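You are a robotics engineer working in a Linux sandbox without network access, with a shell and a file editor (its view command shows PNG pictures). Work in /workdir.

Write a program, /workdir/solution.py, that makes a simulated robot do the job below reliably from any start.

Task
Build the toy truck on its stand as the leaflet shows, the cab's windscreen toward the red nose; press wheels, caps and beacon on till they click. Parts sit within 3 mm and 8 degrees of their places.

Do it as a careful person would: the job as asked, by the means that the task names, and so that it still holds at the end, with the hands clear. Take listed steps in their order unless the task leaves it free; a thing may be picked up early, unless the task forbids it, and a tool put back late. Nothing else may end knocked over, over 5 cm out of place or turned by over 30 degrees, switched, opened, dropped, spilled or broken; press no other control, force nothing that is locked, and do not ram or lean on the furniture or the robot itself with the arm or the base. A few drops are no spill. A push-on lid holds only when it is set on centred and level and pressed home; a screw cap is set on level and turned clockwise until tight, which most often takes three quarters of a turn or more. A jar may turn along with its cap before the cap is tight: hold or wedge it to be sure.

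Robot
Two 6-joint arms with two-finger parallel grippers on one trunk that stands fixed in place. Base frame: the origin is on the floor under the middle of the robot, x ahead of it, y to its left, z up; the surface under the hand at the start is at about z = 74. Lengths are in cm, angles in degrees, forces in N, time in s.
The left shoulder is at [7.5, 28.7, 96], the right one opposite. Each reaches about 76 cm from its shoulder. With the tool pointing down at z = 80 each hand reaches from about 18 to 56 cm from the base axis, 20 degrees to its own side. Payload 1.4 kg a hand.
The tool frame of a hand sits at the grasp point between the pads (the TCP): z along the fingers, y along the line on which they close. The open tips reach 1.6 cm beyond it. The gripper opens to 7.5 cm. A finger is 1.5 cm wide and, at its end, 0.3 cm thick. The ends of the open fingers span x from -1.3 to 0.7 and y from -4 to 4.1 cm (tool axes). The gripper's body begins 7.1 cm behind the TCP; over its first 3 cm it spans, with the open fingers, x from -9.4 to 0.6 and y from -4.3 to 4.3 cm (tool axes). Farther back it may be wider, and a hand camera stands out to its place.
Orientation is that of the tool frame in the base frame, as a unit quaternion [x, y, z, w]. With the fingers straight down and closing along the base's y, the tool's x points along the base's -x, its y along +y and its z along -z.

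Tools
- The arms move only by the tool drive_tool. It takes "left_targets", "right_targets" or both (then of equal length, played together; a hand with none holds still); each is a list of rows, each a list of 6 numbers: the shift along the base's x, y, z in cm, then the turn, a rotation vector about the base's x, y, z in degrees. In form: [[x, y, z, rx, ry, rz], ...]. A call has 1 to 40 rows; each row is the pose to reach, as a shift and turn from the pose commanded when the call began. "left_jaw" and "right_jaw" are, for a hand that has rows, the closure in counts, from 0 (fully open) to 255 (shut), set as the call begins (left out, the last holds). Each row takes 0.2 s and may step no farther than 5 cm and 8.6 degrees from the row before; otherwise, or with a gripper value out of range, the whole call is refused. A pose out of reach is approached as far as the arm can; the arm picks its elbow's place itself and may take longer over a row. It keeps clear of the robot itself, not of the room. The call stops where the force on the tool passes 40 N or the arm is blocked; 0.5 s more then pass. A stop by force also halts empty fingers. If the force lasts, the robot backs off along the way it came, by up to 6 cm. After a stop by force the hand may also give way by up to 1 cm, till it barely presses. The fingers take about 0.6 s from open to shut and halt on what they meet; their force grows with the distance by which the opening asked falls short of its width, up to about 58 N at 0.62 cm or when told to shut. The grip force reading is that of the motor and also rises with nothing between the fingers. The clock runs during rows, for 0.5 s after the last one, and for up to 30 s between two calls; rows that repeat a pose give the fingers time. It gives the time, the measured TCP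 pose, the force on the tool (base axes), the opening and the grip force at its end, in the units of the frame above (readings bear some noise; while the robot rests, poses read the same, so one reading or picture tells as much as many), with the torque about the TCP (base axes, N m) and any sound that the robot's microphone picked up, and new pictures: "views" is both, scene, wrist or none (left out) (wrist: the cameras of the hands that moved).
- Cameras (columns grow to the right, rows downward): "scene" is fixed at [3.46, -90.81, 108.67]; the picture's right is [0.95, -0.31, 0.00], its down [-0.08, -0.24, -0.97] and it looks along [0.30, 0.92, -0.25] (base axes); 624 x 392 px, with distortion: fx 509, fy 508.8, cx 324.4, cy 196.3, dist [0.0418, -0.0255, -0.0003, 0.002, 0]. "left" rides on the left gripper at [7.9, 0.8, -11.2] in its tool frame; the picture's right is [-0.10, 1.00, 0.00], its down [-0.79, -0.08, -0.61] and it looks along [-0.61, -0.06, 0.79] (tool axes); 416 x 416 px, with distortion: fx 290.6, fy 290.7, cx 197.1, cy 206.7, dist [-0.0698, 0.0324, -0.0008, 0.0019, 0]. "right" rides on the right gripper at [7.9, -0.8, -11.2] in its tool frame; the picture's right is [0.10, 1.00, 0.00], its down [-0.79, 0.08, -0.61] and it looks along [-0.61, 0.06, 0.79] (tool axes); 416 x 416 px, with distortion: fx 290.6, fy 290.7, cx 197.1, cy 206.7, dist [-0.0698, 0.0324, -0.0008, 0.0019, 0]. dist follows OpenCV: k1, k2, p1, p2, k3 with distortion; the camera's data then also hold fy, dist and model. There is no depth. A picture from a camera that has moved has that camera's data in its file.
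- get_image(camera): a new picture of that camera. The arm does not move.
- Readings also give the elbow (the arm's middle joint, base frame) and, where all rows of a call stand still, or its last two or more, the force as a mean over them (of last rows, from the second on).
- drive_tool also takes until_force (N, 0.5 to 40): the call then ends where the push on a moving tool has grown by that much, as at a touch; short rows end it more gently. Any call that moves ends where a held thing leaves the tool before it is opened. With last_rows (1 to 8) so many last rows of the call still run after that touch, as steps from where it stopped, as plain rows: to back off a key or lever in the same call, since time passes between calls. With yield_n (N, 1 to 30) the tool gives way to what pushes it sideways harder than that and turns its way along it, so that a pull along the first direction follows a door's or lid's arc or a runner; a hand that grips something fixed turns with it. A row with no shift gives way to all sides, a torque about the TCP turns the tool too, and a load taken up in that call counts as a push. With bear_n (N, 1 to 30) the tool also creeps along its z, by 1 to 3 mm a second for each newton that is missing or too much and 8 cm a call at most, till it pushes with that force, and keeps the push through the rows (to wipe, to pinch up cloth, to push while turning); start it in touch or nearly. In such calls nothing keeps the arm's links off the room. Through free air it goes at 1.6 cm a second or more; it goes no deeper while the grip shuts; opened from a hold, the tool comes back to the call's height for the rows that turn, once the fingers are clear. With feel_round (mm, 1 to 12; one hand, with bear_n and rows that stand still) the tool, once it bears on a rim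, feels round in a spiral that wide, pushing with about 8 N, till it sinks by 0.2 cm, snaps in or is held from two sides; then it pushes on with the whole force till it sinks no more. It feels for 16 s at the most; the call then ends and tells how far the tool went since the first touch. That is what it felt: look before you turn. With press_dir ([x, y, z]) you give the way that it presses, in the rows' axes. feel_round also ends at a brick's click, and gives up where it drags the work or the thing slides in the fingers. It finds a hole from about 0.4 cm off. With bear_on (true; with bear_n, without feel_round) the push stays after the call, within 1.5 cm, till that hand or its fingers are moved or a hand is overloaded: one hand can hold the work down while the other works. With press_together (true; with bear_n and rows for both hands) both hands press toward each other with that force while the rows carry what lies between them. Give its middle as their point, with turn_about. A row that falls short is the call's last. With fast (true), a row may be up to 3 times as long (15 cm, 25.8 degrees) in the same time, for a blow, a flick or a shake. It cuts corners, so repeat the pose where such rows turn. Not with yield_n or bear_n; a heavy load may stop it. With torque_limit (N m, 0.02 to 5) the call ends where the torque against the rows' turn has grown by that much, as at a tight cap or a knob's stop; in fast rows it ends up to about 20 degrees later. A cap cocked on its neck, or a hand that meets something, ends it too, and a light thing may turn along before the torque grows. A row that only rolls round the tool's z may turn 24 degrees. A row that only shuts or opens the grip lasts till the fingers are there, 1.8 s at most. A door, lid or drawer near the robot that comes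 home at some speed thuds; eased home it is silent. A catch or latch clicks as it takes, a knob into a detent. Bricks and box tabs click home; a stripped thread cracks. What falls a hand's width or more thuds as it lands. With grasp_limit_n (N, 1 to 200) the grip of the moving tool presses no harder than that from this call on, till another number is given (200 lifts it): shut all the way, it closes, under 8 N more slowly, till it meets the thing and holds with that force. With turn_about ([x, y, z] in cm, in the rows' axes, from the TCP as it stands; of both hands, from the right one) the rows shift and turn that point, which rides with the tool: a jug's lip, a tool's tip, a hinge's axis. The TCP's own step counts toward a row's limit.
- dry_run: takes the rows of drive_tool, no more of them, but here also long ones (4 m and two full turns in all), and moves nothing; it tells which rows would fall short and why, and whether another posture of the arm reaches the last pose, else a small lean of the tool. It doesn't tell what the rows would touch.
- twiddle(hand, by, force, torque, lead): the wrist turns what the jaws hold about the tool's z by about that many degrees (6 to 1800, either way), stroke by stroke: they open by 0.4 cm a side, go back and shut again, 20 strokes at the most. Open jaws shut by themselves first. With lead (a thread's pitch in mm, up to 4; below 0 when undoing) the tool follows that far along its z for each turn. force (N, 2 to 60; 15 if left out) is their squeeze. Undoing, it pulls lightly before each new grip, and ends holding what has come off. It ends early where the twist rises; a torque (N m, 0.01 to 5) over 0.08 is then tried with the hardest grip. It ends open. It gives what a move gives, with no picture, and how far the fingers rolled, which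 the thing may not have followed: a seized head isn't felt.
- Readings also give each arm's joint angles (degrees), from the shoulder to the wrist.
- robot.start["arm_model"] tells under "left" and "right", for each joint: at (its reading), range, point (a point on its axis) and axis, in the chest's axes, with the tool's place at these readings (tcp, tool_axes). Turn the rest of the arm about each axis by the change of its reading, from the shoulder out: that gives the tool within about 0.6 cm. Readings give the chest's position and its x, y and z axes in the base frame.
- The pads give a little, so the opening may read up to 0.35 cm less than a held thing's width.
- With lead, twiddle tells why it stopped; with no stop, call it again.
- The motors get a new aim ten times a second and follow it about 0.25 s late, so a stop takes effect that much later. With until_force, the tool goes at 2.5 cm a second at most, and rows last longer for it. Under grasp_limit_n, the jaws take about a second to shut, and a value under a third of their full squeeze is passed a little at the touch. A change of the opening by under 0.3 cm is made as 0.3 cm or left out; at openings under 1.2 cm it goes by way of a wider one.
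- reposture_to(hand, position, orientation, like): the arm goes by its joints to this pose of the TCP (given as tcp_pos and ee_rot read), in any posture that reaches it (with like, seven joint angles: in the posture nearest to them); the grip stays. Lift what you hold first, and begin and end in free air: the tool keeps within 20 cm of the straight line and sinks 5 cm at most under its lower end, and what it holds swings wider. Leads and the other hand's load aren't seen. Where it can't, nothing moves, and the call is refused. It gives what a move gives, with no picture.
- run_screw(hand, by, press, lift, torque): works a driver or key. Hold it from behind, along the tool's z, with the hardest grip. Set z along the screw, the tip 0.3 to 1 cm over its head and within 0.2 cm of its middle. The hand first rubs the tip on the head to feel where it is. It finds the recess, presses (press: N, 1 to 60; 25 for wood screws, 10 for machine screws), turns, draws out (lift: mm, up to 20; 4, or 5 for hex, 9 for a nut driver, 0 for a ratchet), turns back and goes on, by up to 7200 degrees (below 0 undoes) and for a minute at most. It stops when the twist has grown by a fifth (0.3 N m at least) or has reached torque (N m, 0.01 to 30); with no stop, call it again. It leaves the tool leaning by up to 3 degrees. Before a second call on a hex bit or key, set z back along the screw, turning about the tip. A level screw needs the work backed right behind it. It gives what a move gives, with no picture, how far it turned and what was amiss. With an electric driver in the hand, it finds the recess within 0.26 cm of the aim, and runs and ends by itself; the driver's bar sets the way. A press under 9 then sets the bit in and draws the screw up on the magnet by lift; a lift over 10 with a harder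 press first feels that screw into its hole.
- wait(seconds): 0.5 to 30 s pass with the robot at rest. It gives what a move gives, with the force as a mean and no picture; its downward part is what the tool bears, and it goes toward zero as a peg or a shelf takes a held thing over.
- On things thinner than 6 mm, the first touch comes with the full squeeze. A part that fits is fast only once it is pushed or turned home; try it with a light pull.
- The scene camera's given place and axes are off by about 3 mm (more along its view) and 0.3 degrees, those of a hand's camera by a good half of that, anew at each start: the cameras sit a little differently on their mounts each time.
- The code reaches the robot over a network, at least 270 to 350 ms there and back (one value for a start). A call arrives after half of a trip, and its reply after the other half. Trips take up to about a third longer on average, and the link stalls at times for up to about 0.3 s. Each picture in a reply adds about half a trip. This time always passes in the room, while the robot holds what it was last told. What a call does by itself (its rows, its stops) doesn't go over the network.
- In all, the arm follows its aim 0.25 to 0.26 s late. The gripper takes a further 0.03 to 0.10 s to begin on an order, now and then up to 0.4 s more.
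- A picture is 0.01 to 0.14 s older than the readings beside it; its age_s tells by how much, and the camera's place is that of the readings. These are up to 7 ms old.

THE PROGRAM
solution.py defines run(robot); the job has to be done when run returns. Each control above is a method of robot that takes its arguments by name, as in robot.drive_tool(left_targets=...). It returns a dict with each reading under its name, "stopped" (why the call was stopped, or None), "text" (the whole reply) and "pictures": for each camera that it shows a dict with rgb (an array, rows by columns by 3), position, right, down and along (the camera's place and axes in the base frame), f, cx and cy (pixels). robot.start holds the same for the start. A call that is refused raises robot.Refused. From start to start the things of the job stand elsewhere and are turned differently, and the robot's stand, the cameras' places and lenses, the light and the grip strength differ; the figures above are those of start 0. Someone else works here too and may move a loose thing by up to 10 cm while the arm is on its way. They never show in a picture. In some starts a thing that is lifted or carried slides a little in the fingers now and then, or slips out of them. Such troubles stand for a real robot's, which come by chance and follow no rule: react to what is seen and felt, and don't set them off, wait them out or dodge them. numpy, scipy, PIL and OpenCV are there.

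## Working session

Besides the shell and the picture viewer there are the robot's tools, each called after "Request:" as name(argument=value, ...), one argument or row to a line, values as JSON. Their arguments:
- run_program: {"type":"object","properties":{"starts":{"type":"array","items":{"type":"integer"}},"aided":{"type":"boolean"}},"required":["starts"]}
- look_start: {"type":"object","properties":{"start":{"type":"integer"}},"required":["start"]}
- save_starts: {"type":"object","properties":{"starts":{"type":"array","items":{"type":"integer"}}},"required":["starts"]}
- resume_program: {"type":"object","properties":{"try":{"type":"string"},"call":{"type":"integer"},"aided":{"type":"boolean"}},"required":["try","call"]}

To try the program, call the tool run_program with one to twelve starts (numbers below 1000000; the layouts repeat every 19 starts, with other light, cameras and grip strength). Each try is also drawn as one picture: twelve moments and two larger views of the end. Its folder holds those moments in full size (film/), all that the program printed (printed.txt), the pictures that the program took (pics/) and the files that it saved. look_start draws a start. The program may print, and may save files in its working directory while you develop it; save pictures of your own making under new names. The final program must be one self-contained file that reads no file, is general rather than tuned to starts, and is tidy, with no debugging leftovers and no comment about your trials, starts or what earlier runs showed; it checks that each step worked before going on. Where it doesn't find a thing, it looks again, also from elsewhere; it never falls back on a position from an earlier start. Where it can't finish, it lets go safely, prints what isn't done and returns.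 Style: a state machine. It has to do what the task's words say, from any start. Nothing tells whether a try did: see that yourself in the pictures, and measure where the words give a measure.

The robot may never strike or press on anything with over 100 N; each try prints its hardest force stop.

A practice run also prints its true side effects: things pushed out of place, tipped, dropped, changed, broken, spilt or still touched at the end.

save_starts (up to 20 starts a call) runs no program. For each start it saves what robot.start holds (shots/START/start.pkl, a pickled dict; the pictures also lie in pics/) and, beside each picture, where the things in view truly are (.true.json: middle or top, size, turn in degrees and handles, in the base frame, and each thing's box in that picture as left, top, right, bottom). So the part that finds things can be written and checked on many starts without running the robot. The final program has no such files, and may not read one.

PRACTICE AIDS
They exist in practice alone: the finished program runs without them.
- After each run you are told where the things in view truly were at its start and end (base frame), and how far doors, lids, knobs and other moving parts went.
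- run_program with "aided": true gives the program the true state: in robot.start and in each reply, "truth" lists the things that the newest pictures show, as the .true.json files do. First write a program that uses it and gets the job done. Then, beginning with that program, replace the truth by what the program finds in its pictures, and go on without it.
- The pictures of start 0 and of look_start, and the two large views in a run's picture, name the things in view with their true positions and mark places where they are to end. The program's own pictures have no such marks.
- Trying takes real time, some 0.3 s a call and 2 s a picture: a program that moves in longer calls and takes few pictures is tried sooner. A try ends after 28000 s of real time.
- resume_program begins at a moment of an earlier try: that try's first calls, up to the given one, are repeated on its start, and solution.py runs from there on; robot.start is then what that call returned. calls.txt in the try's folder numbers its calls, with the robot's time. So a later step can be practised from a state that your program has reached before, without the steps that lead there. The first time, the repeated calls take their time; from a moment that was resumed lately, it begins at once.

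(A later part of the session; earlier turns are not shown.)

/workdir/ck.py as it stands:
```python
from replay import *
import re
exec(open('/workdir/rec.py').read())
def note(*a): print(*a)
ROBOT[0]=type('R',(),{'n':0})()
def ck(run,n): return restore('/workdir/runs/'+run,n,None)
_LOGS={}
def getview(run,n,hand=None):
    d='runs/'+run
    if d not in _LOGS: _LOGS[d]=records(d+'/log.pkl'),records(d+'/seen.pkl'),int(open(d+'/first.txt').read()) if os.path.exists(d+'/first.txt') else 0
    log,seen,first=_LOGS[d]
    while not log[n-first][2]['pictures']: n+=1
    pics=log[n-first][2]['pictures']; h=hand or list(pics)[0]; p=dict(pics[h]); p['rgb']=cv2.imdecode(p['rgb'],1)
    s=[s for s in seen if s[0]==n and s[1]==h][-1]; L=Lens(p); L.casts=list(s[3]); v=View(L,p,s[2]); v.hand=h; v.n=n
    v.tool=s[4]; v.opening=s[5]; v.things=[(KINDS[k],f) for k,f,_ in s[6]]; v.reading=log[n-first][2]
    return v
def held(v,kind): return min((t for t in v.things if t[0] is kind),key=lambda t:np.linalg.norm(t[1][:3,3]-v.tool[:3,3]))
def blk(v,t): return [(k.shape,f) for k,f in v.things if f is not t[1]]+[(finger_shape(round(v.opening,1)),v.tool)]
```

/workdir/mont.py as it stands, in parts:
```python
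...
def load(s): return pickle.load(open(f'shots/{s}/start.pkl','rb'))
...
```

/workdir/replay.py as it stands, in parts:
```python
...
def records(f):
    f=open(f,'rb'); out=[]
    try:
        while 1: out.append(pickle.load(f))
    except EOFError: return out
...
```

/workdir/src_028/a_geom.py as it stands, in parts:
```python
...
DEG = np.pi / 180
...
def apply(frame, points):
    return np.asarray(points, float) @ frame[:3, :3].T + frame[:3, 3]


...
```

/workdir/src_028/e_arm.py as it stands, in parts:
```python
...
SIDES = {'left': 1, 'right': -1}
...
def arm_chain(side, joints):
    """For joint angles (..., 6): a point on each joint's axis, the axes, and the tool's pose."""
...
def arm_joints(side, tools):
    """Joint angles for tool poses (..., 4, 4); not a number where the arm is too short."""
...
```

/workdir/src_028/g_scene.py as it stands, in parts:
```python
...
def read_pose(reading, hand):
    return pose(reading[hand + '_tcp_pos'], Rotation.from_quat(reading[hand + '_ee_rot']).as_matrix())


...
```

View /workdir/v/a.png

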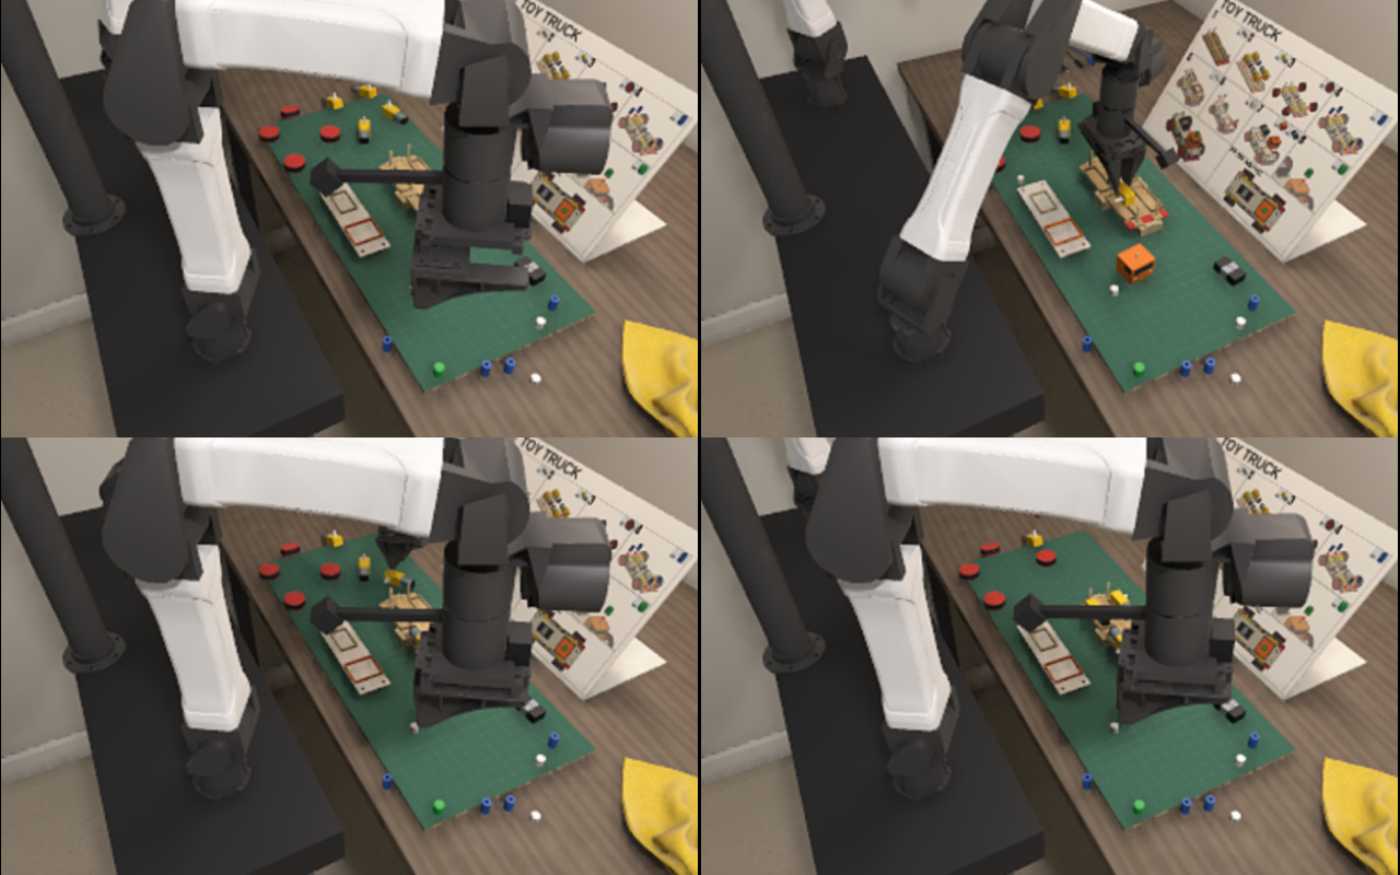

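```bash
cd /workdir && export OMP_NUM_THREADS=1 OPENBLAS_NUM_THREADS=1 && cat > t107.py <<'E'
from ck import *
o=pickle.load(open('t104.pkl','rb'))
M=[]
for x in o:
    if x[6] or not np.isfinite(x[3]).all() or not np.isfinite(x[4]).all(): continue
    T=arm_chain(SIDES[x[2]],np.array([x[3],x[4]])*DEG)[2]
    M.append((np.linalg.norm(T[0,:3,3]-T[1,:3,3]),x))
m=np.array([a for a,_ in M]); print(np.percentile(m,[50,90,99,99.9]))
for a,x in sorted(M,key=lambda t:-t[0])[:16]: print('%.2f'%a,x[0][5:],x[1],x[2][0],x[3].round(),x[4].round(),x[7],x[8])
E
python3 t107.py; grep -n "failures" src/j_plan.py; sed -n '/^class Planner/,/def plan/p' src/j_plan.py | head -60
```

```text
[0.18 0.3  0.47 1.06]
3.38 028_start71 495 r [-11.  61.  59.  61. 116. -10.] [ -9.  61.  60.  68. 119.  -4.] [-0.3 -1.   1.4] [ 0.03  0.02 -0.02]
3.01 028_start71 221 r [ 18.  78.  27.  82.  66. 105.] [ 18.  78.  28.  72.  65. 105.] [-33.9  -9.4  -4. ] [ 0.44 -1.18  0.  ]
2.92 021_start21 325 l [72. 56. 62. 57. 89. 70.] [72. 58. 63. 54. 89. 70.] [-1.5  3.9  0.4] [ 0.01 -0.04 -0.01]
2.79 028_start71 492 r [-31.  76.  36.  84.  82.  11.] [-32.  76.  36.  77.  81.  11.] [-9.4  7.6 -1. ] [-0.49 -0.9  -0.03]
2.48 025_start40 321 l [72. 56. 57. 61. 89. 66.] [72. 57. 60. 57. 89. 66.] [-0.6  1.2  0.6] [ 0.05 -0.02 -0.03]
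2.39 023_start33 624 r [37. 63. 32. 74. 92. 12.] [37. 64. 35. 70. 90. 12.] [4.6 3.1 0.3] [-0.01  0.04  0.01]
1.93 023_start33 568 r [ 38.  62.  33.  74.  87. -18.] [ 38.  63.  36.  71.  87. -18.] [4.9 4.4 0.7] [-0.02  0.01  0.03]
1.89 021_start21 73 l [ 8. 65. 44. 82. 97. 80.] [ 8. 66. 44. 78. 96. 80.] [ 2.1  0.1 -1.5] [-0.08 -0.41 -0.01]
1.83 028_start71 220 r [ 18.  76.  28.  83.  64. 105.] [ 18.  73.  33.  75.  64. 105.] [-5.9 -1.9 -1.8] [ 0.2  -0.5   0.02]
1.71 021_start21 79 l [13. 47. 84. 51. 58. 20.] [14. 45. 87. 52. 61. 21.] [-1.4  0.   0.6] [0.04 0.   0.01]
1.67 023_start33 674 r [ 38.  64.  31.  75.  87. -24.] [ 38.  63.  35.  71.  87. -23.] [-5.3 -4.1 -0.3] [ 0.05 -0.02 -0.01]
1.63 023_start33 725 r [ 43.  55.  50.  71.  92. -92.] [ 43.  56.  51.  69.  92. -91.] [1.4 0.3 1.2] [ 0.02 -0.07 -0.01]
1.46 023_start33 10 r [-10.  60.  35.  80.  89. -12.] [-10.  59.  36.  77.  89. -12.] [-7.5  1.4 -1.3] [-0.03 -0.34 -0.03]
1.39 023_start33 494 r [37. 58. 42. 69. 97. 40.] [37. 58. 45. 66. 96. 39.] [-4.2 -3.5 -0.9] [-0.01 -0.04  0.  ]
1.35 021_start21 78 l [ 8. 63. 50. 81. 97. 80.] [ 8. 65. 48. 79. 97. 80.] [ 3.8 -0.8 -1.6] [-0.06 -0.45  0.  ]
1.26 025_start40 320 l [72. 59. 61. 56. 89. 66.] [72. 57. 60. 57. 89. 66.] [-0.3  0.   1. ] [ 0.04  0.   -0.03]
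169:    def __init__(self, scene, thing, seats, failures=0):
176:        chance = np.random.default_rng(failures)
181:            goal.costs += min(0.3 * failures, 1.5) * chance.random((len(goal.costs), 1), np.float32)
182:            goal.costs += min(0.3 * failures, 1.5) * chance.random(goal.costs.shape[1], np.float32)
class Planner:
    """Finds how to bring a part to one of its seats, by way of a rest on the mat if need be."""

    LIFT = [np.zeros(3), 1.5 * EZ, 3.5 * EZ]
    REGRASP = 1.5

    def __init__(self, scene, thing, seats, failures=0):
        self.scene, self.thing, self.kind = scene, thing, thing.kind
        self.rooms = [Room(scene, hand, [thing], alone=True) for hand in SIDES]
        self.relief = Relief(self.rooms[0])
        self.ends = [(seat, lean) for seat in seats for lean in seat.leans]
        self.goals = self.stands([(lookalikes(self.kind, seat.pose(seat.short, lean)), seat.way_in())
                                  for seat, lean in self.ends], 0.5)
        chance = np.random.default_rng(failures)
        for goal in self.goals:
            rises = goal.frames[:, 2, :3] @ (goal.grasps.frames[:, :3, :3] @ -SIGHT).T
            goal.costs += 7 * ramp(np.arcsin(rises.clip(-1, 1)), 42 * DEG, 12 * DEG)
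            goal.costs += np.repeat([abs(lean) / (5 * DEG) for _, lean in self.ends], np.diff(goal.bounds))[:, None]
            goal.costs += min(0.3 * failures, 1.5) * chance.random((len(goal.costs), 1), np.float32)
            goal.costs += min(0.3 * failures, 1.5) * chance.random(goal.costs.shape[1], np.float32)
            goal.best = np.minimum.reduceat(goal.costs, goal.bounds[:-1], axis=0)

    def stands(self, places, gape, usable=True, brush=0.0):
        return [Stand(room, self.relief, self.kind, places, gape, usable, brush) for room in self.rooms]

    def spots(self):
        """Free places on the mat, well apart from one another."""
        mat = self.scene.frame(self.scene.mat)
        x, y = np.meshgrid(np.arange(MAT_BOX[0] + 4, MAT_BOX[1] - 3.9, 1.5), np.arange(MAT_BOX[2] + 4, MAT_BOX[3] - 3.9, 1.5))
        points = apply(mat, np.c_[x.ravel(), y.ravel(), np.zeros(x.size)])
        taken = self.rooms[0].cloud[(self.rooms[0].cloud[:, 2] > MAT_LEVEL + 0.3) & (self.rooms[0].cloud[:, 2] < MAT_LEVEL + 12)]
        covered = np.r_[taken, apply(mat, MAT_CELLS[self.scene.cover > 0.45])]
        free = np.minimum(*(cKDTree(some[:, :2]).query(points[:, :2])[0] + more for some, more in ((taken, 0), (covered, 0.7))))
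        free[self.relief.above(points) < -0.3] = 0
        spots = []
        while len(spots) < 8 and free.max() > self.kind.shape.radius + 1:
            spots.append(points[free.argmax()])
            free[np.linalg.norm(points - spots[-1], axis=1) < 7] = 0
        return spots

    def rests(self):
        """Poses in which the part may be let go on the mat, each with the pose that it settles in."""
        result = []
        for spot in self.spots():
            for rest, height, yaws in self.kind.rests[:3]:
                leans = (0, -15, 15) if self.kind is MOTOR and abs(rest[2, 2]) < 0.5 else (0,)
                for yaw in yaws:
                    spins = 2 if len(yaws) > 1 else 24
                    settled = lookalikes(self.kind, pose(spot + height * EZ, turn(EZ, yaw) @ rest), spins)
                    for lean in leans:
                        rotation = turn(EZ, yaw) @ rest @ turn(EX, lean * DEG)
                        clear = 0.08 - (self.kind.shape.corners @ rotation[2]).min()
                        result.append((lookalikes(self.kind, pose(spot + clear * EZ, rotation), spins), settled, abs(lean) / 50))
        return result

    @staticmethod
    def cheapest(starts, ends, onward=0.0, limit=400):
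        """The best move from a start to an end that is clear of everything, or None."""
        for _ in range(limit):
            totals = np.array([start.best + end.best + np.reshape(onward, (-1, 1)) for start, end in zip(starts, ends)])
```

```bash
cd /workdir && export OMP_NUM_THREADS=1 OPENBLAS_NUM_THREADS=1 && cat > t108.py <<'E'
import pickle,numpy as np
np.set_printoptions(precision=1,suppress=True,linewidth=200)
o=pickle.load(open('t104.pkl','rb'))
L=[x for x in o if x[3][3]>79.5 and not x[6]]
print(len(L))
for x in sorted(L,key=lambda x:x[4][3]-x[3][3])[:14]+sorted(L,key=lambda x:-x[3][3])[:22]: print(x[0][5:],x[1],x[2][0],x[3],'%.1f'%(x[4][3]-x[3][3]),x[8])
E
python3 t108.py
```

```text
113
028_start71 221 r [ 18.2  77.7  26.7  81.7  65.7 105.5] -9.6 [ 0.4 -1.2  0. ]
028_start71 220 r [ 18.   75.7  28.4  83.   64.4 105.4] -8.4 [ 0.2 -0.5  0. ]
028_start71 492 r [-31.4  75.6  36.   83.6  81.7  11.2] -6.4 [-0.5 -0.9 -0. ]
021_start21 73 l [ 7.7 65.4 44.1 82.  96.7 80. ] -4.1 [-0.1 -0.4 -0. ]
023_start33 10 r [-10.5  59.7  35.3  80.5  89.3 -12.4] -3.6 [-0.  -0.3 -0. ]
028_start71 491 r [-31.4  71.9  40.7  82.1  81.8  11.7] -3.3 [-0.1 -0.2 -0. ]
028_start71 493 r [-31.6  76.7  33.6  80.   80.8  10.8] -2.8 [-0.3 -0.6  0. ]
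025_start52 10 r [-10.3  59.1  36.1  80.2  89.4 -12.3] -2.7 [-0.1 -0.3 -0. ]
028_start71 10 r [-10.5  58.9  36.   80.5  89.3 -12.7] -2.6 [-0.1 -0.2 -0. ]
021_start21 74 l [ 7.6 67.  45.5 80.1 97.2 79.7] -1.8 [ 0.  -0.3  0. ]
021_start36 410 r [ 23.4  62.   65.   81.5 115.3 -35.9] -1.8 [ 0.  0. -0.]
023_start54 490 r [19.6 61.5 59.8 84.8 81.4 14.8] -1.6 [ 0.  -0.   0.1]
021_start21 78 l [ 8.  63.3 50.  80.7 97.  79.9] -1.5 [-0.1 -0.5  0. ]
021_start35 357 r [  32.3   64.8   31.6   79.9   94.9 -112.4] -1.1 [ 0. -0. -0.]
021_start23 370 r [-29.5  72.2  43.   86.5  79.4  14.9] -0.2 [-0. -0.  0.]
021_start23 371 r [-29.5  72.2  43.   86.5  79.4  14.9] -1.0 [0. 0. 0.]
025_start49 90 l [-9.6 67.2 44.2 85.1 85.7  6.7] -0.7 [ 0.  -0.1  0. ]
023_start54 490 r [19.6 61.5 59.8 84.8 81.4 14.8] -1.6 [ 0.  -0.   0.1]
021_start23 369 r [-29.5  69.4  46.4  84.1  79.4  14.8] -0.3 [ 0.  0. -0.]
023_start47 67 l [10.2 70.8 41.1 84.  90.6 26.1] -0.0 [0.  0.1 0. ]
028_start67 21 l [28.  57.5 39.6 83.8 86.3 28.8] 0.5 [0. 0. 0.]
023_start44 21 l [30.3 51.6 51.2 83.7 83.  32.4] -0.1 [-0.  0.  0.]
021_start25 21 l [30.2 52.  51.  83.6 83.  32.4] 0.1 [-0. -0. -0.]
028_start71 492 r [-31.4  75.6  36.   83.6  81.7  11.2] -6.4 [-0.5 -0.9 -0. ]
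021_start34 19 l [52.5 57.9 36.9 83.4 90.5 58. ] -0.9 [0.1 0.  0. ]
025_start38 450 r [28.1 61.5 39.7 83.3 91.2 29.9] -0.7 [ 0. -0.  0.]
021_start26 3 r [43.2 50.9 45.3 83.2 90.3 43.2] -0.5 [ 0. -0. -0.]
023_start47 66 l [10.4 65.9 44.2 83.2 90.4 26.2] 0.6 [-0.  0. -0.]
021_start23 3 r [28.9 46.4 53.2 83.2 87.4 13.9] 0.3 [-0.  -0.1 -0. ]
021_start19 19 l [48.2 50.2 53.8 83.1 83.8 47. ] -0.3 [ 0.  0. -0.]
025_start38 19 l [48.4 50.1 54.  83.  83.7 47.1] 0.2 [-0.  0. -0.]
021_start36 406 r [ 23.2  59.9  64.3  83.  114.8 -36.4] -0.6 [ 0.  0. -0.]
028_start71 220 r [ 18.   75.7  28.4  83.   64.4 105.4] -8.4 [ 0.2 -0.5  0. ]
028_start72 19 l [52.6 57.8 37.6 82.8 90.4 57.9] -0.0 [-0.  0.  0.]
023_start47 71 l [10.  65.8 45.3 82.8 90.1 25.7] -0.2 [ 0. -0.  0.]
025_start42 3 r [29.  46.6 53.3 82.8 87.6 13.9] -0.4 [-0.  0. -0.]
```

```bash
cd /workdir && export OMP_NUM_THREADS=1 OPENBLAS_NUM_THREADS=1 && python3 - <<'E'
from ck import *
for run,ns in (('028_start71',(9,10,11,220,492)),('021_start21',(73,78))):
    log=records('runs/%s/log.pkl'%run)
    for n in ns:
        nm,kw,r=log[n]; h='left' if 'left_targets' in kw else 'right'
        q=arm_joints(SIDES[h],read_pose(r,h)); P,_,T=arm_chain(SIDES[h],q)
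        print(run,n,h,'tcp',T[:3,3].round(1),'z',T[:3,2],'x',T[:3,0],'pitchjoint',P[3].round(1),'roll',P[4].round(1),'cam',apply(T,(7.9,0,-11.2)).round(1), 'body',apply(T,(-9.4,0,-7.1)).round(1))
import glob
print(glob.glob('runs/028_start71/pics/*')[:5])
E
ls shots | head -30; python3 show.py 028_start71 3 0.9 - 9 10 11
```

```text
028_start71 9 right tcp [ 49.3 -22.6  89.2] z [ 0.08  0.03 -1.  ] x [-1.   -0.03 -0.08] pitchjoint [ 51.8 -23.1 113.4] roll [ 52.4 -23.  106.1] cam [ 40.6 -23.2  99.7] body [ 58.1 -22.6  96.9]
028_start71 10 right tcp [ 53.2 -39.6  89. ] z [ 0.12 -0.01 -0.99] x [-0.99 -0.03 -0.12] pitchjoint [ 54.7 -39.1 113.4] roll [ 55.5 -39.3 106.1] cam [ 44.  -39.8  99.2] body [ 61.6 -39.2  97.2]
028_start71 11 right tcp [ 31.7 -37.2  89.3] z [ 0.06 -0.01 -1.  ] x [-1.   -0.03 -0.06] pitchjoint [ 34.8 -36.9 113.5] roll [ 35.2 -37.  106.1] cam [ 23.2 -37.4 100. ] body [ 40.7 -36.9  96.9]
028_start71 220 right tcp [53.3 -3.  81.9] z [-0.15  0.42 -0.9 ] x [-0.01  0.91  0.42] pitchjoint [ 55.9 -13.9 102.4] roll [ 55.8 -13.9  95. ] cam [54.9 -0.5 95.3] body [ 54.4 -14.5  84.3]
028_start71 492 right tcp [ 45.9 -50.6  76.3] z [-0.05  0.21 -0.98] x [-0.73  0.66  0.18] pitchjoint [ 50.8 -57.6  99.1] roll [ 49.8 -57.   91.8] cam [ 40.6 -47.7  88.6] body [ 53.  -58.3  81.6]
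021_start21 73 left tcp [52.6 21.2 80.2] z [-0.11  0.13 -0.99] x [-0.32 -0.94 -0.09] pitchjoint [ 56.7  23.1 104.3] roll [55.8 23.3 97. ] cam [51.3 12.3 90.6] body [56.3 29.2 88. ]
021_start21 78 left tcp [50.3 21.5 79.6] z [-0.18  0.15 -0.97] x [-0.33 -0.94 -0.08] pitchjoint [ 56.3  22.9 103.4] roll [54.8 23.1 96.1] cam [49.8 12.3 89.9] body [54.7 29.2 87.3]
['runs/028_start71/pics/294_right.json', 'runs/028_start71/pics/222_right.json', 'runs/028_start71/pics/459_right.png', 'runs/028_start71/pics/221_right.png', 'runs/028_start71/pics/088_left.png']
0
1
10
11
12
13
14
15
16
17
18
2
3
4
5
6
7
8
9
```

View /workdir/v/a.png

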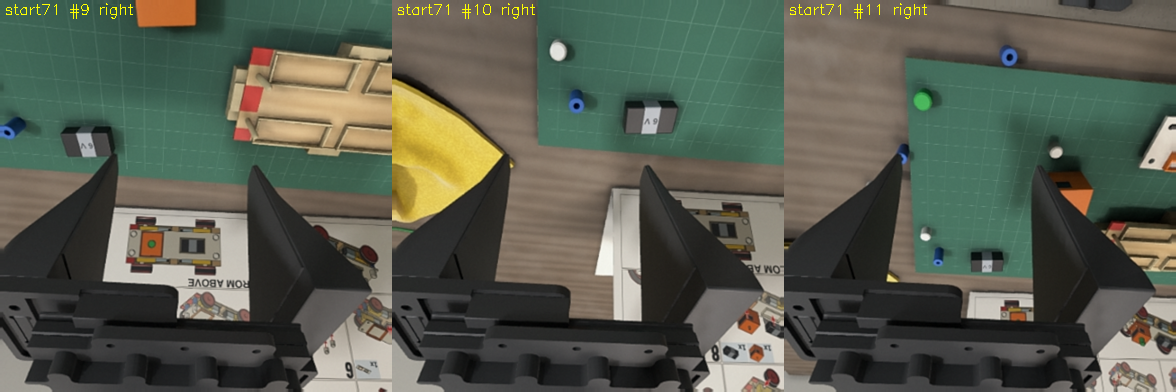

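```bash
cd /workdir && export OMP_NUM_THREADS=1 OPENBLAS_NUM_THREADS=1 && cat > t108.py <<'E'
import pickle,numpy as np,re
np.set_printoptions(precision=1,suppress=True,linewidth=200)
o=pickle.load(open('t104.pkl','rb'))
for lay in range(19):
    s=''
    for h in ('left','right'):
        L=[x for x in o if int(re.findall(r'start(\d+)',x[0])[0])%19==lay and x[2]==h and not x[6] and x[3][3]>77.5]
        s+=' | %s n %d maxread %.1f worst %.1f'%(h,len(L),max([x[4][3] for x in L]+[0]),min([x[4][3]-x[3][3] for x in L]+[0]))
    print(lay,s)
for x in o:
    if int(re.findall(r'start(\d+)',x[0])[0])%19==14 and x[2]=='right' and x[3][3]>76.5 and not x[6]: print(x[0][5:],x[1],x[3],'%.1f'%(x[4][3]-x[3][3]),x[8])
E
python3 t108.py | head -60
```

```text
0  | left n 2 maxread 83.2 worst -0.3 | right n 15 maxread 82.6 worst -1.3
1  | left n 0 maxread 0.0 worst 0.0 | right n 2 maxread 79.6 worst -0.0
2  | left n 5 maxread 79.2 worst -4.1 | right n 2 maxread 79.3 worst -0.1
3  | left n 0 maxread 0.0 worst 0.0 | right n 4 maxread 82.1 worst -1.1
4  | left n 4 maxread 80.4 worst -0.7 | right n 10 maxread 86.2 worst -1.0
5  | left n 2 maxread 77.4 worst -0.7 | right n 27 maxread 82.8 worst -0.9
6  | left n 7 maxread 83.7 worst -1.5 | right n 10 maxread 80.0 worst -2.5
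7  | left n 0 maxread 0.0 worst 0.0 | right n 6 maxread 82.8 worst -0.5
8  | left n 5 maxread 81.3 worst 0.0 | right n 7 maxread 82.1 worst -0.6
9  | left n 11 maxread 84.0 worst -0.2 | right n 6 maxread 79.8 worst -0.5
10  | left n 2 maxread 84.3 worst -0.3 | right n 2 maxread 79.1 worst -0.5
11  | left n 16 maxread 84.4 worst -0.8 | right n 4 maxread 81.0 worst -0.5
12  | left n 1 maxread 80.8 worst -0.3 | right n 6 maxread 82.2 worst -0.3
13  | left n 0 maxread 0.0 worst 0.0 | right n 10 maxread 81.6 worst -1.2
14  | left n 7 maxread 82.5 worst -1.7 | right n 12 maxread 79.3 worst -9.6
15  | left n 4 maxread 82.8 worst -0.9 | right n 7 maxread 80.1 worst -0.7
16  | left n 1 maxread 80.4 worst 0.0 | right n 11 maxread 83.2 worst -1.6
17  | left n 5 maxread 81.4 worst -0.4 | right n 11 maxread 82.4 worst -1.8
18  | left n 6 maxread 82.4 worst -0.5 | right n 12 maxread 82.3 worst -0.7
023_start33 2 [41.1 33.2 60.2 79.  96.6 40.7] -0.1 [-0.  0.  0.]
023_start33 10 [-10.5  59.7  35.3  80.5  89.3 -12.4] -3.6 [-0.  -0.3 -0. ]
023_start33 14 [-35.  -5.  98.  77.  90.   0.] 0.9 [-0. -0.  0.]
023_start33 56 [-35.   -4.9  97.9  77.1  90.   -0. ] 0.6 [-0.   0.   0.1]
023_start33 99 [-35.  -5.  98.  77.  90.   0.] 0.2 [0.  0.  0.1]
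023_start33 131 [-35.  -5.  98.  77.  90.   0.] 0.7 [0. 0. 0.]
023_start33 160 [-35.  -5.  98.  77.  90.   0.] 0.7 [-0.  0. -0.]
023_start33 193 [-35.  -5.  98.  77.  90.   0.] 0.4 [ 0. -0. -0.]
023_start33 221 [-35.  -5.  98.  77.  90.   0.] 0.7 [ 0. -0.  0.]
023_start33 775 [-34.7  -4.1  97.3  77.   90.7   0.1] -0.1 [-0.  -0.   0.1]
023_start33 784 [29.9 61.7 37.6 76.6 89.5 57.6] -2.2 [ 0.  -0.   0.1]
023_start33 787 [-34.7  -4.1  97.3  77.   90.7   0.1] -0.2 [ 0.  0. -0.]
023_start33 811 [-34.8  -4.2  97.4  77.   90.7  -0. ] -0.3 [ 0.  0. -0.]
023_start33 827 [-34.8  -4.2  97.4  77.   90.7  -0. ] -0.6 [ 0. -0.  0.]
023_start33 851 [-34.8  -4.2  97.4  77.   90.7  -0. ] -0.3 [ 0. -0.  0.]
023_start33 868 [-34.8  -4.2  97.4  77.   90.7  -0. ] -0.5 [-0. -0.  0.]
023_start33 882 [-35.   -4.4  97.6  77.   90.7  -0.2] -0.5 [0. 0. 0.]
025_start52 2 [41.3 33.3 59.9 79.2 96.6 40.9] -0.0 [0. 0. 0.]
025_start52 10 [-10.3  59.1  36.1  80.2  89.4 -12.3] -2.7 [-0.1 -0.3 -0. ]
025_start52 14 [-35.  -5.  98.  77.  90.   0.] 0.9 [ 0.  0. -0.]
025_start52 55 [-35.   -4.8  97.8  77.2  90.   -0. ] 0.9 [ 0. -0.  0.]
025_start52 98 [-35.   -4.7  97.8  77.3  90.   -0. ] 0.8 [-0.  0.  0.]
025_start52 128 [-35.   -4.7  97.8  77.3  90.   -0. ] 1.0 [-0.   0.   0.1]
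025_start52 169 [-35.   -4.9  98.   77.   90.    0. ] 0.5 [-0.  0.  0.]
025_start52 202 [-35.   -4.9  97.9  77.1  90.    0. ] 0.6 [-0.  0. -0.]
025_start52 256 [-35.1  -5.   98.   77.2  90.   -0.1] 0.5 [ 0.  -0.1  0. ]
025_start52 552 [22.8 53.9 46.3 76.8 89.4 -0.3] 0.4 [-0. -0.  0.]
025_start52 566 [-35.4  -5.2  98.2  77.4  90.   -0.4] -0.0 [ 0.  -0.  -0.1]
028_start71 2 [41.3 32.7 60.6 79.2 96.6 40.8] 0.0 [ 0. -0.  0.]
028_start71 10 [-10.5  58.9  36.   80.5  89.3 -12.7] -2.6 [-0.1 -0.2 -0. ]
028_start71 14 [-35.  -5.  98.  77.  90.   0.] 1.1 [ 0.  -0.1  0. ]
028_start71 55 [-35.   -4.9  97.9  77.2  90.   -0.1] 0.5 [0. 0. 0.]
028_start71 123 [-35.   -4.9  97.9  77.1  90.   -0. ] 0.6 [ 0. -0.  0.]
028_start71 155 [-35.   -4.9  97.9  77.1  90.   -0. ] 0.7 [-0.   0.  -0.1]
028_start71 189 [-35.   -4.6  97.7  77.4  90.    0. ] 0.5 [-0. -0. -0.]
028_start71 219 [ 17.6  69.   37.1  77.   64.  105. ] -1.5 [0. 0. 0.]
028_start71 220 [ 18.   75.7  28.4  83.   64.4 105.4] -8.4 [ 0.2 -0.5  0. ]
028_start71 221 [ 18.2  77.7  26.7  81.7  65.7 105.5] -9.6 [ 0.4 -1.2  0. ]
028_start71 253 [-35.   -5.   97.8  77.2  90.   -0. ] 0.1 [ 0. -0. -0.]
028_start71 288 [-35.   -5.   97.8  77.2  90.   -0. ] 0.5 [ 0.  -0.   0.1]
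028_start71 490 [-16.9  61.1  47.1  79.3  88.1  -8.2] -0.0 [-0.  -0.1  0. ]
```

```bash
cd /workdir && sed -n 1,330p src/g_scene.py
```

```text
# ---------------------------------------------------------------- what lies where

DECK_LEVEL = 76.5
ON_STAND = pose((0, 0, CHASSIS_LEVEL - MAT_LEVEL))
MAT_CELLS = np.array([(x, y, 0) for x in np.arange(-33, 33.1) for y in np.arange(-18.5, 9.6)])
ON_RESTS = pose((0, -14, DECK_LEVEL - MAT_LEVEL))
ACROSS_LEAFLET_ENDS = np.array([[(side * along, up, 0) for along in (21.5, 22.7, 24, 26)]
                                for side in (1, -1) for up in np.linspace(0.3, 3, 6)]) @ turn(EX, 60 * DEG).T


def camera_pose(picture):
    left, _, right = np.linalg.svd(np.array([picture['right'], picture['down'], picture['along']], float).T)
    return pose(picture['position'], left @ right)


def read_pose(reading, hand):
    return pose(reading[hand + '_tcp_pos'], Rotation.from_quat(reading[hand + '_ee_rot']).as_matrix())


class Thing:
    """One part in the room. It is sure once close pictures agree on it, and fitted once it is on the truck."""

    def __init__(self, kind):
        self.kind, self.shape = kind, kind.shape
        self.sightings = self.misses = self.troubles = self.carries = 0
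        self.quality = 0.0
        self.sure = self.fitted = self.ends_known = self.doubted = self.astray = False

    def __repr__(self):
        return self.kind.name

    @property
    def way_known(self):
        """Whether it is known which way round the part lies, as far as that matters."""
        return self.ends_known or self.kind not in HALF_TURNS

    def priority(self):
        """Parts that are astray on the truck are taken first, and then those that were seen best."""
        return self.astray + self.quality + 0.1 * min(self.sightings, 3) - 0.3 * self.troubles


class Scene:
    """Follows the arms and all things through the pictures of the hand cameras.

    The truck is followed by its lead: the chassis, and later the deck that hides it.
    """

    GOOD = 0.4

    def __init__(self, start):
        self.belief = Belief()
        self.things, self.lenses, self.mounts, self.openings = [], {}, {}, {}
        self.hints, self.cover, self.calibrated = [], np.full(len(MAT_CELLS), 0.6), set()
        self.chassis = self.lead = self.stand = self.mat = self.leaflet = self.missing = None
        self.read(start)
        for hand in SIDES:
            picture = start['pictures'][hand]
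            self.lenses[hand] = Lens(picture)
            self.mounts[hand] = inverse(read_pose(start, hand)) @ camera_pose(picture)
            self.belief.put((hand, 'camera'), self.mounts[hand],
                            spread([0.15, 0.15, 0.25], 0.2, self.mounts[hand][:3, :3]), hand)

    def read(self, reading):
        for hand, side in SIDES.items():
            self.belief.read_joints(hand, arm_joints(side, read_pose(reading, hand)))
            self.openings[hand] = reading[hand + '_grip_width']

    def frame(self, key):
        return self.belief.frame(key)

    def holder(self, thing):
        """The hand that holds this thing, or the one that it is fitted to; else None."""
        parent = self.belief.parents[thing]
        return parent if parent is None or parent in SIDES else self.holder(parent)

    def of_kind(self, kind):
        return [thing for thing in self.things if thing.kind is kind]

    def add(self, kind, frame, covariance, parent=None):
        thing = Thing(kind)
        self.things.append(thing)
        self.belief.put(thing, frame, covariance, parent)
        return thing

    def hint(self, kind, point, merit):
        """Notes a place where a part of this kind may be."""
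        near = [hint for hint in self.hints if hint[0] is kind and np.linalg.norm(point - hint[1]) < 2.5]
        if all(merit > hint[2] for hint in near):
            self.hints = [hint for hint in self.hints if not any(hint is other for other in near)] + [(kind, point, merit)]

    def take_hint(self, kinds, reach):
        """The likeliest place for a part of one of these kinds, up to this far off the mat, or None."""
        known = [(thing.shape, inverse(self.frame(thing))) for thing in self.things if thing.sightings > 1 and not thing.fitted]
        hints = [hint for hint in self.hints if hint[0] in kinds and self.off_mat(hint[1]) < reach
                 and all(shape.distance(apply(back, [hint[1]]))[0] > 0.5 for shape, back in known)]
        best = max(hints, key=lambda hint: hint[2] - 0.03 * max(self.off_mat(hint[1]), 0), default=None)
        self.hints = [hint for hint in self.hints if hint is not best]
        return best

    def forget(self, thing):
        self.hint(thing.kind, np.r_[self.frame(thing)[:2, 3], MAT_LEVEL + 1], 1.0 + thing.sure)
        self.remove(thing)

    def remove(self, thing):
        for other in self.things:
            if self.belief.parents[other] is thing:
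                self.belief.hand_over(other, None)
        self.things.remove(thing)
        self.belief.drop(thing)

    def blockers(self, hand, without=None, move=np.eye(4)):
        """What may stand between this hand's camera and a thing; move shifts the truck, its stand and the mat."""
        result = [(PLATFORM, np.eye(4))] + [(thing.shape, move @ self.frame(thing) if thing.fitted else self.frame(thing))
                                            for thing in self.things if thing is not without]
        for other, side in SIDES.items():
            opening = round(self.openings[other], 1)
            if other != hand:
                result.append((hand_shape(side, opening), self.frame(other)))
            elif without != hand:
                result.append((finger_shape(opening), self.frame(hand)))
        return result

    def observe(self, hand, picture):
        """Takes in a picture: corrects the camera's pose and the poses of the things in it."""
        tool = camera_pose(picture) @ inverse(self.mounts[hand])
        self.belief.read_joints(hand, arm_joints(SIDES[hand], tool))
        view = View(self.lenses[hand], picture, self.frame((hand, 'camera')))
        view.hand, view.fits = hand, {}
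        view.anchored = bool(self.mat) and self.anchor(view)
        for thing in sorted(self.things, key=lambda thing: (not thing.sure, thing is not self.lead, -thing.shape.radius)):
            if not (thing is self.mat and view.anchored or thing in (self.mat, self.stand) and hand not in self.calibrated):
                self.track(view, thing)
                if not view.anchored and thing in view.fits and view.fits[thing].taken:
                    view.anchored = self.anchor(view)
        for thing in [thing for thing in self.things if not thing.fitted and not self.holder(thing)]:
            if thing.misses > (2.5 if thing.sure else min(thing.sightings, 2) - 0.1):
                self.forget(thing)
        if view.anchored:
            self.note_cover(view)
        return view

    def note_cover(self, view):
        """Keeps track of where the mat was last seen bare."""
        points = apply(self.frame(self.mat), MAT_CELLS)
        index = np.flatnonzero(unit(view.camera[:3, 3] - points)[:, 2] > 0.45)
        index = index[view.sees(points[index], self.blockers(view.hand, self.mat))]
        if len(index):
            self.cover[index] += 0.5 * ((sample(view.bare, view.project(points[index])[None])[0] < 0.3) - self.cover[index])

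    def anchor(self, view):
        """Places the camera by the mat's grid, unless one line might be taken for the next. Tells whether it did."""
        guess, camera, eye = self.frame(self.mat), (view.hand, 'camera'), view.camera[:3, 3]
        others = self.blockers(view.hand, self.mat)
        lines = Lines(view, GRID, guess, 0, others)
        if len(lines.points) < 8:
            return False
        middle = apply(guess, lines.points.mean(axis=0))
        slide = (np.eye(3) - np.outer(middle - eye, EZ) / (middle - eye)[2]) @ carry(middle - guess[:3, 3])[:3]
        doubt, lever = self.belief.doubt(self.mat, camera), carry(guess[:3, 3] - eye)
        leeway = 1.45 - 2.5 * np.sqrt(np.linalg.eigvalsh(slide @ doubt @ slide.T).max())
        fits = [Fit(GRID, guess, doubt + lever @ spread(0.1, 0.5) @ lever.T, [view], others, (3, 1.5, 0.8, 0.5), guess @ pose(shift))
                for shift in (np.zeros(3), lines.nearest_shift(guess)) if np.abs(shift).max() < leeway]
        fit = max(fits, key=lambda fit: fit.support, default=None)
        if not fit or fit.support < 4 or Lines(view, GRID, fit.frame, 0, others).contrast() < 2:
            return False
        step, quality = self.grid_step(view, fit.frame)
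        if quality < 0.45 and view.hand not in self.calibrated:
            return False
        self.calibrated.add(view.hand)
        if step.any():
            self.belief.loosen_arm(view.hand, 2.0)
            fit = Fit(GRID, guess, doubt + spread(2, 0.5), [view], others, (0.8, 0.5), fit.frame @ pose(step))
        change, floor = twist_between(guess, fit.frame), lever @ spread(0.012, 0.04) @ lever.T
        if change @ np.linalg.solve(doubt + fit.covariance + floor, change) > 40:
            self.belief.loosen_arm(view.hand)
        self.accept(view, self.mat, fit, floor)
        return True

    def grid_step(self, view, grid):
        """By how many squares the truck shows a fit of the grid to be off, and how well the truck then fits."""
        def quality(step):
            move = grid @ pose(step) @ inverse(self.frame(self.mat))
            others = self.blockers(view.hand, self.lead, move)
            fit = Fit(self.lead.shape, move @ self.frame(self.lead), spread(0.08, 1), [view], others, (1.5, 0.9))
            return fit.quality if fit.expected > 60 else 0

        step, best = np.zeros(3), quality(np.zeros(3))
        if 0 < best < 0.42:
            rated = [(quality(np.array(other)), np.array(other)) for other in product((-2, 0, 2), (-2, 0, 2), (0,)) if any(other)]
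            rival, other = max(rated, key=lambda item: item[0])
            if rival > max(0.45, best + 0.12):
                step, best = other, rival
        return step, best

    def track(self, view, thing):
        guess = self.frame(thing)
        steepness = unit(view.camera[:3, 3] - guess[:3, 3])[2]
        if not self.in_sight(view, guess, thing.shape) or thing.kind is DECK and thing.fitted and steepness < 0.25:
            return
        if thing not in (self.stand, self.mat):
            self.belief.loosen(thing, spread(0.005, 0.05))
        others = self.blockers(view.hand, thing)
        doubt = self.belief.doubt(thing, (view.hand, 'camera'))
        fit = self.search(view, thing.shape, guess, doubt, others)
        for shift, angle, poor in ((0.25, 1.5, 0.45), (1.0, 3, 0.3)) if thing is self.lead and steepness > 0.35 else ():
            if fit.expected > 60 and (fit.surprise > 20 or fit.quality < poor):
                wider = self.search(view, thing.shape, guess, doubt + spread(shift, angle), others)
                if wider.quality > max(self.GOOD, fit.quality + 0.08 * (fit.surprise < 20)) - 0.01:
                    fit = wider
                    self.jostle(4 * shift if view.anchored else 1)
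                    if not view.anchored:
                        self.belief.loosen_arm(view.hand, 0.4 * shift)
        view.fits[thing] = fit
        fit.taken = max(fit.quality, fit.match - 0.2) > self.GOOD and fit.support > 6 and fit.surprise < 40
        if fit.taken:
            self.accept(view, thing, fit)
        elif fit.expected > 14 and thing.kind in LOOSE_KINDS:
            patch = Patch(view, thing.kind, view.project(apply(guess, thing.kind.anchor)), others)
            thing.misses += 1 if patch.filling(guess) < 0.55 else 0.3

    def jostle(self, share=1.0):
        """Allows for the chassis to have moved within the play of its stand."""
        self.belief.loosen(self.chassis, share ** 2 * spread([0.06, 0.06, 0.01], [0.3, 0.1, 1.2]))

    @staticmethod
    def in_sight(view, frame, shape):
        middle = apply(frame, shape.middle)
        depth = (middle - view.camera[:3, 3]) @ view.camera[:3, 2]
        if shape.radius > 20:
            return True
        if not 3 < depth < 30 + 8 * shape.radius:
            return False
        pixel, reach = view.project(middle), view.lens.f * shape.radius / depth
        return (pixel > -reach).all() and (pixel < np.array(view.lens.size) + reach).all()

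    @staticmethod
    def search(view, shape, guess, doubt, others):
        """Fits a shape, searching as widely as the doubt about it asks."""
        distance = np.linalg.norm(apply(guess, shape.middle) - view.camera[:3, 3])
        across = view.camera[:3, :2]
        blur = np.sqrt(np.trace(across.T @ doubt[:3, :3] @ across) / 2) * view.lens.f / distance
        doubt = doubt + spread(0.01, 0.05)
        starts = [guess]
        if blur > 1.5:
            edges = Edges(view, shape, guess, 0, others)
            if len(edges.points):
                shifts = edges.best_shifts(min(3 * blur + 2, 60), 3 if blur > 5 else 1)
                eye = view.camera[:3, 3]
                middle = edges.pixels.mean(axis=0)
                starts = [about(eye, swing(view.rays(middle), view.rays(middle + shift))) @ guess for shift in shifts]
        widths = (6, 4, 2.5, 1.5, 0.9) if blur > 5 else (3, 1.5, 0.9)
        fits = [Fit(shape, guess, doubt, [view], others, widths, start) for start in starts]
        return max(fits, key=lambda fit: fit.support)

    def accept(self, view, key, fit, floor=None):
        """Puts a fit into the filter, trusting it no further than a floor, or than shapes and lenses allow."""
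        if floor is None:
            offset = fit.frame[:3, 3] - view.camera[:3, 3]
            distance = np.linalg.norm(offset)
            depth = 0.04 if key in SIDES else 5.0 if self.holder(key) else 0.006 * distance ** 2 / key.shape.radius
            floor = spread([0.0008 * distance, 0.0008 * distance, max(depth, 0.003 * distance)], 0.15, swing(EZ, unit(offset)))
            floor += spread(0.15, 0.3) * (key is self.mat or key is self.leaflet)
        damping = np.linalg.inv(np.eye(6) + fit.information @ floor)
        self.belief.absorb(key, (view.hand, 'camera'), view.camera, fit.frame, damping @ fit.information,
                           damping @ fit.pull, alone=key is self.leaflet or fit.quality < 0.5 and view.hand in self.calibrated)
        view.camera = self.frame((view.hand, 'camera'))
        if key not in SIDES:
            key.sightings, key.misses, key.quality = key.sightings + 1, 0, fit.quality

    def check_fingers(self, view):
        """Learns how the camera sits on its hand from where it shows the fingertips."""
        shape = finger_shape(round(self.openings[view.hand], 2))
        doubt = self.belief.doubt(view.hand, (view.hand, 'camera'))
        fit = Fit(shape, self.frame(view.hand), doubt, [view], widths=(6, 3, 1.5, 0.9))
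        if fit.quality > 0.5:
            self.accept(view, view.hand, fit)
        return fit

    def blobs(self, view, colour, others):
        """Middle and area of each patch of a colour that no known thing accounts for."""
        mask = (view.share(colour) > 0.5).astype(np.uint8) * view.lens.inside
        for shape, frame in others:
            silhouette(view, shape, frame, mask, 0, rim=5)
        mask = cv2.morphologyEx(mask, cv2.MORPH_CLOSE, np.ones((3, 3), np.uint8))
        mask = cv2.morphologyEx(mask, cv2.MORPH_OPEN, np.ones((3, 3), np.uint8))
        _, _, stats, middles = cv2.connectedComponentsWithStats(mask)
        return [(middle, area) for middle, area in zip(middles[1:], stats[1:, cv2.CC_STAT_AREA]) if area > 15]

    def find_chassis(self, view):
        """Finds the chassis on its stand in a picture from above."""
        others = self.blockers(view.hand)
        blobs = sorted(self.blobs(view, 'red', others), key=lambda blob: -blob[1])[:12]
        wood = cv2.blur(view.share('wood'), (5, 5))
        grid = np.array([[x, y, 0] for x in np.linspace(-9, 7, 12) for y in np.linspace(-3.5, 3.5, 6)])
        ring = np.array([[x, y, -2] for x in np.linspace(-9, 9, 12) for y in (-6.5, 6.5)])
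        rated = []
        for pixel, _ in blobs:
            nose = view.on_level(pixel, CHASSIS_LEVEL)
            for yaw in np.arange(0, 360, 6) * DEG:
                for across in (-3.3, 0, 3.3):
                    frame = flat_pose(*nose, yaw) @ pose((-8.5, across, 0))
                    inside, around = (view.project(apply(frame, points))[None] for points in (grid, ring))
                    rated.append((sample(wood, inside).mean() * sample(view.share('mat'), around).mean(), frame))
        fits = []
        for _, guess in sorted(rated, key=lambda item: -item[0])[:4]:
            fits.append(self.search(view, CHASSIS.shape, guess, spread([1, 1, 2], 4), others))
        best = max(fits, key=lambda fit: fit.support, default=None)
        if best is None or best.quality < 0.33 or best.expected < 90:
            return False
        level = flat_pose(*best.frame[:2, 3], MAT_LEVEL, yaw_of(best.frame))
        self.mat = self.add(MAT, level, spread([10, 10, 0.001], [0.001, 0.001, 20]))
        self.stand = self.add(STAND, ON_STAND, spread(0.02, 0.05), self.mat)
        self.chassis = self.lead = self.add(CHASSIS, ON_STAND, spread([0.05, 0.05, 0.015], [0.1, 0.05, 0.5]), self.mat)
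        for thing in self.things:
            thing.fitted = thing.sure = True
        doubt = self.belief.doubt(self.chassis, (view.hand, 'camera'))
        self.accept(view, self.chassis, Fit(CHASSIS.shape, level @ ON_STAND, doubt, [view], others, (1.5, 0.9), best.frame))
        self.anchor(view)
        return True

    def find_deck(self, view):
        """Looks for the deck on its rests."""
        rests, others = self.frame(self.mat) @ ON_RESTS, self.blockers(view.hand)
        own = spread([0.5, 0.5, 0.05], [1, 1, 3])
        doubt = own + self.belief.doubt(self.mat, (view.hand, 'camera'))
        guesses = [rests @ flat_pose(0, 0, 0, yaw) for yaw in (0, np.pi)]
        fit, guess = max(((self.search(view, DECK.shape, guess, doubt, others), guess) for guess in guesses),
                         key=lambda item: item[0].support)
        if fit.quality > 0.45 and fit.support > 60 and fit.surprise < 25:
```

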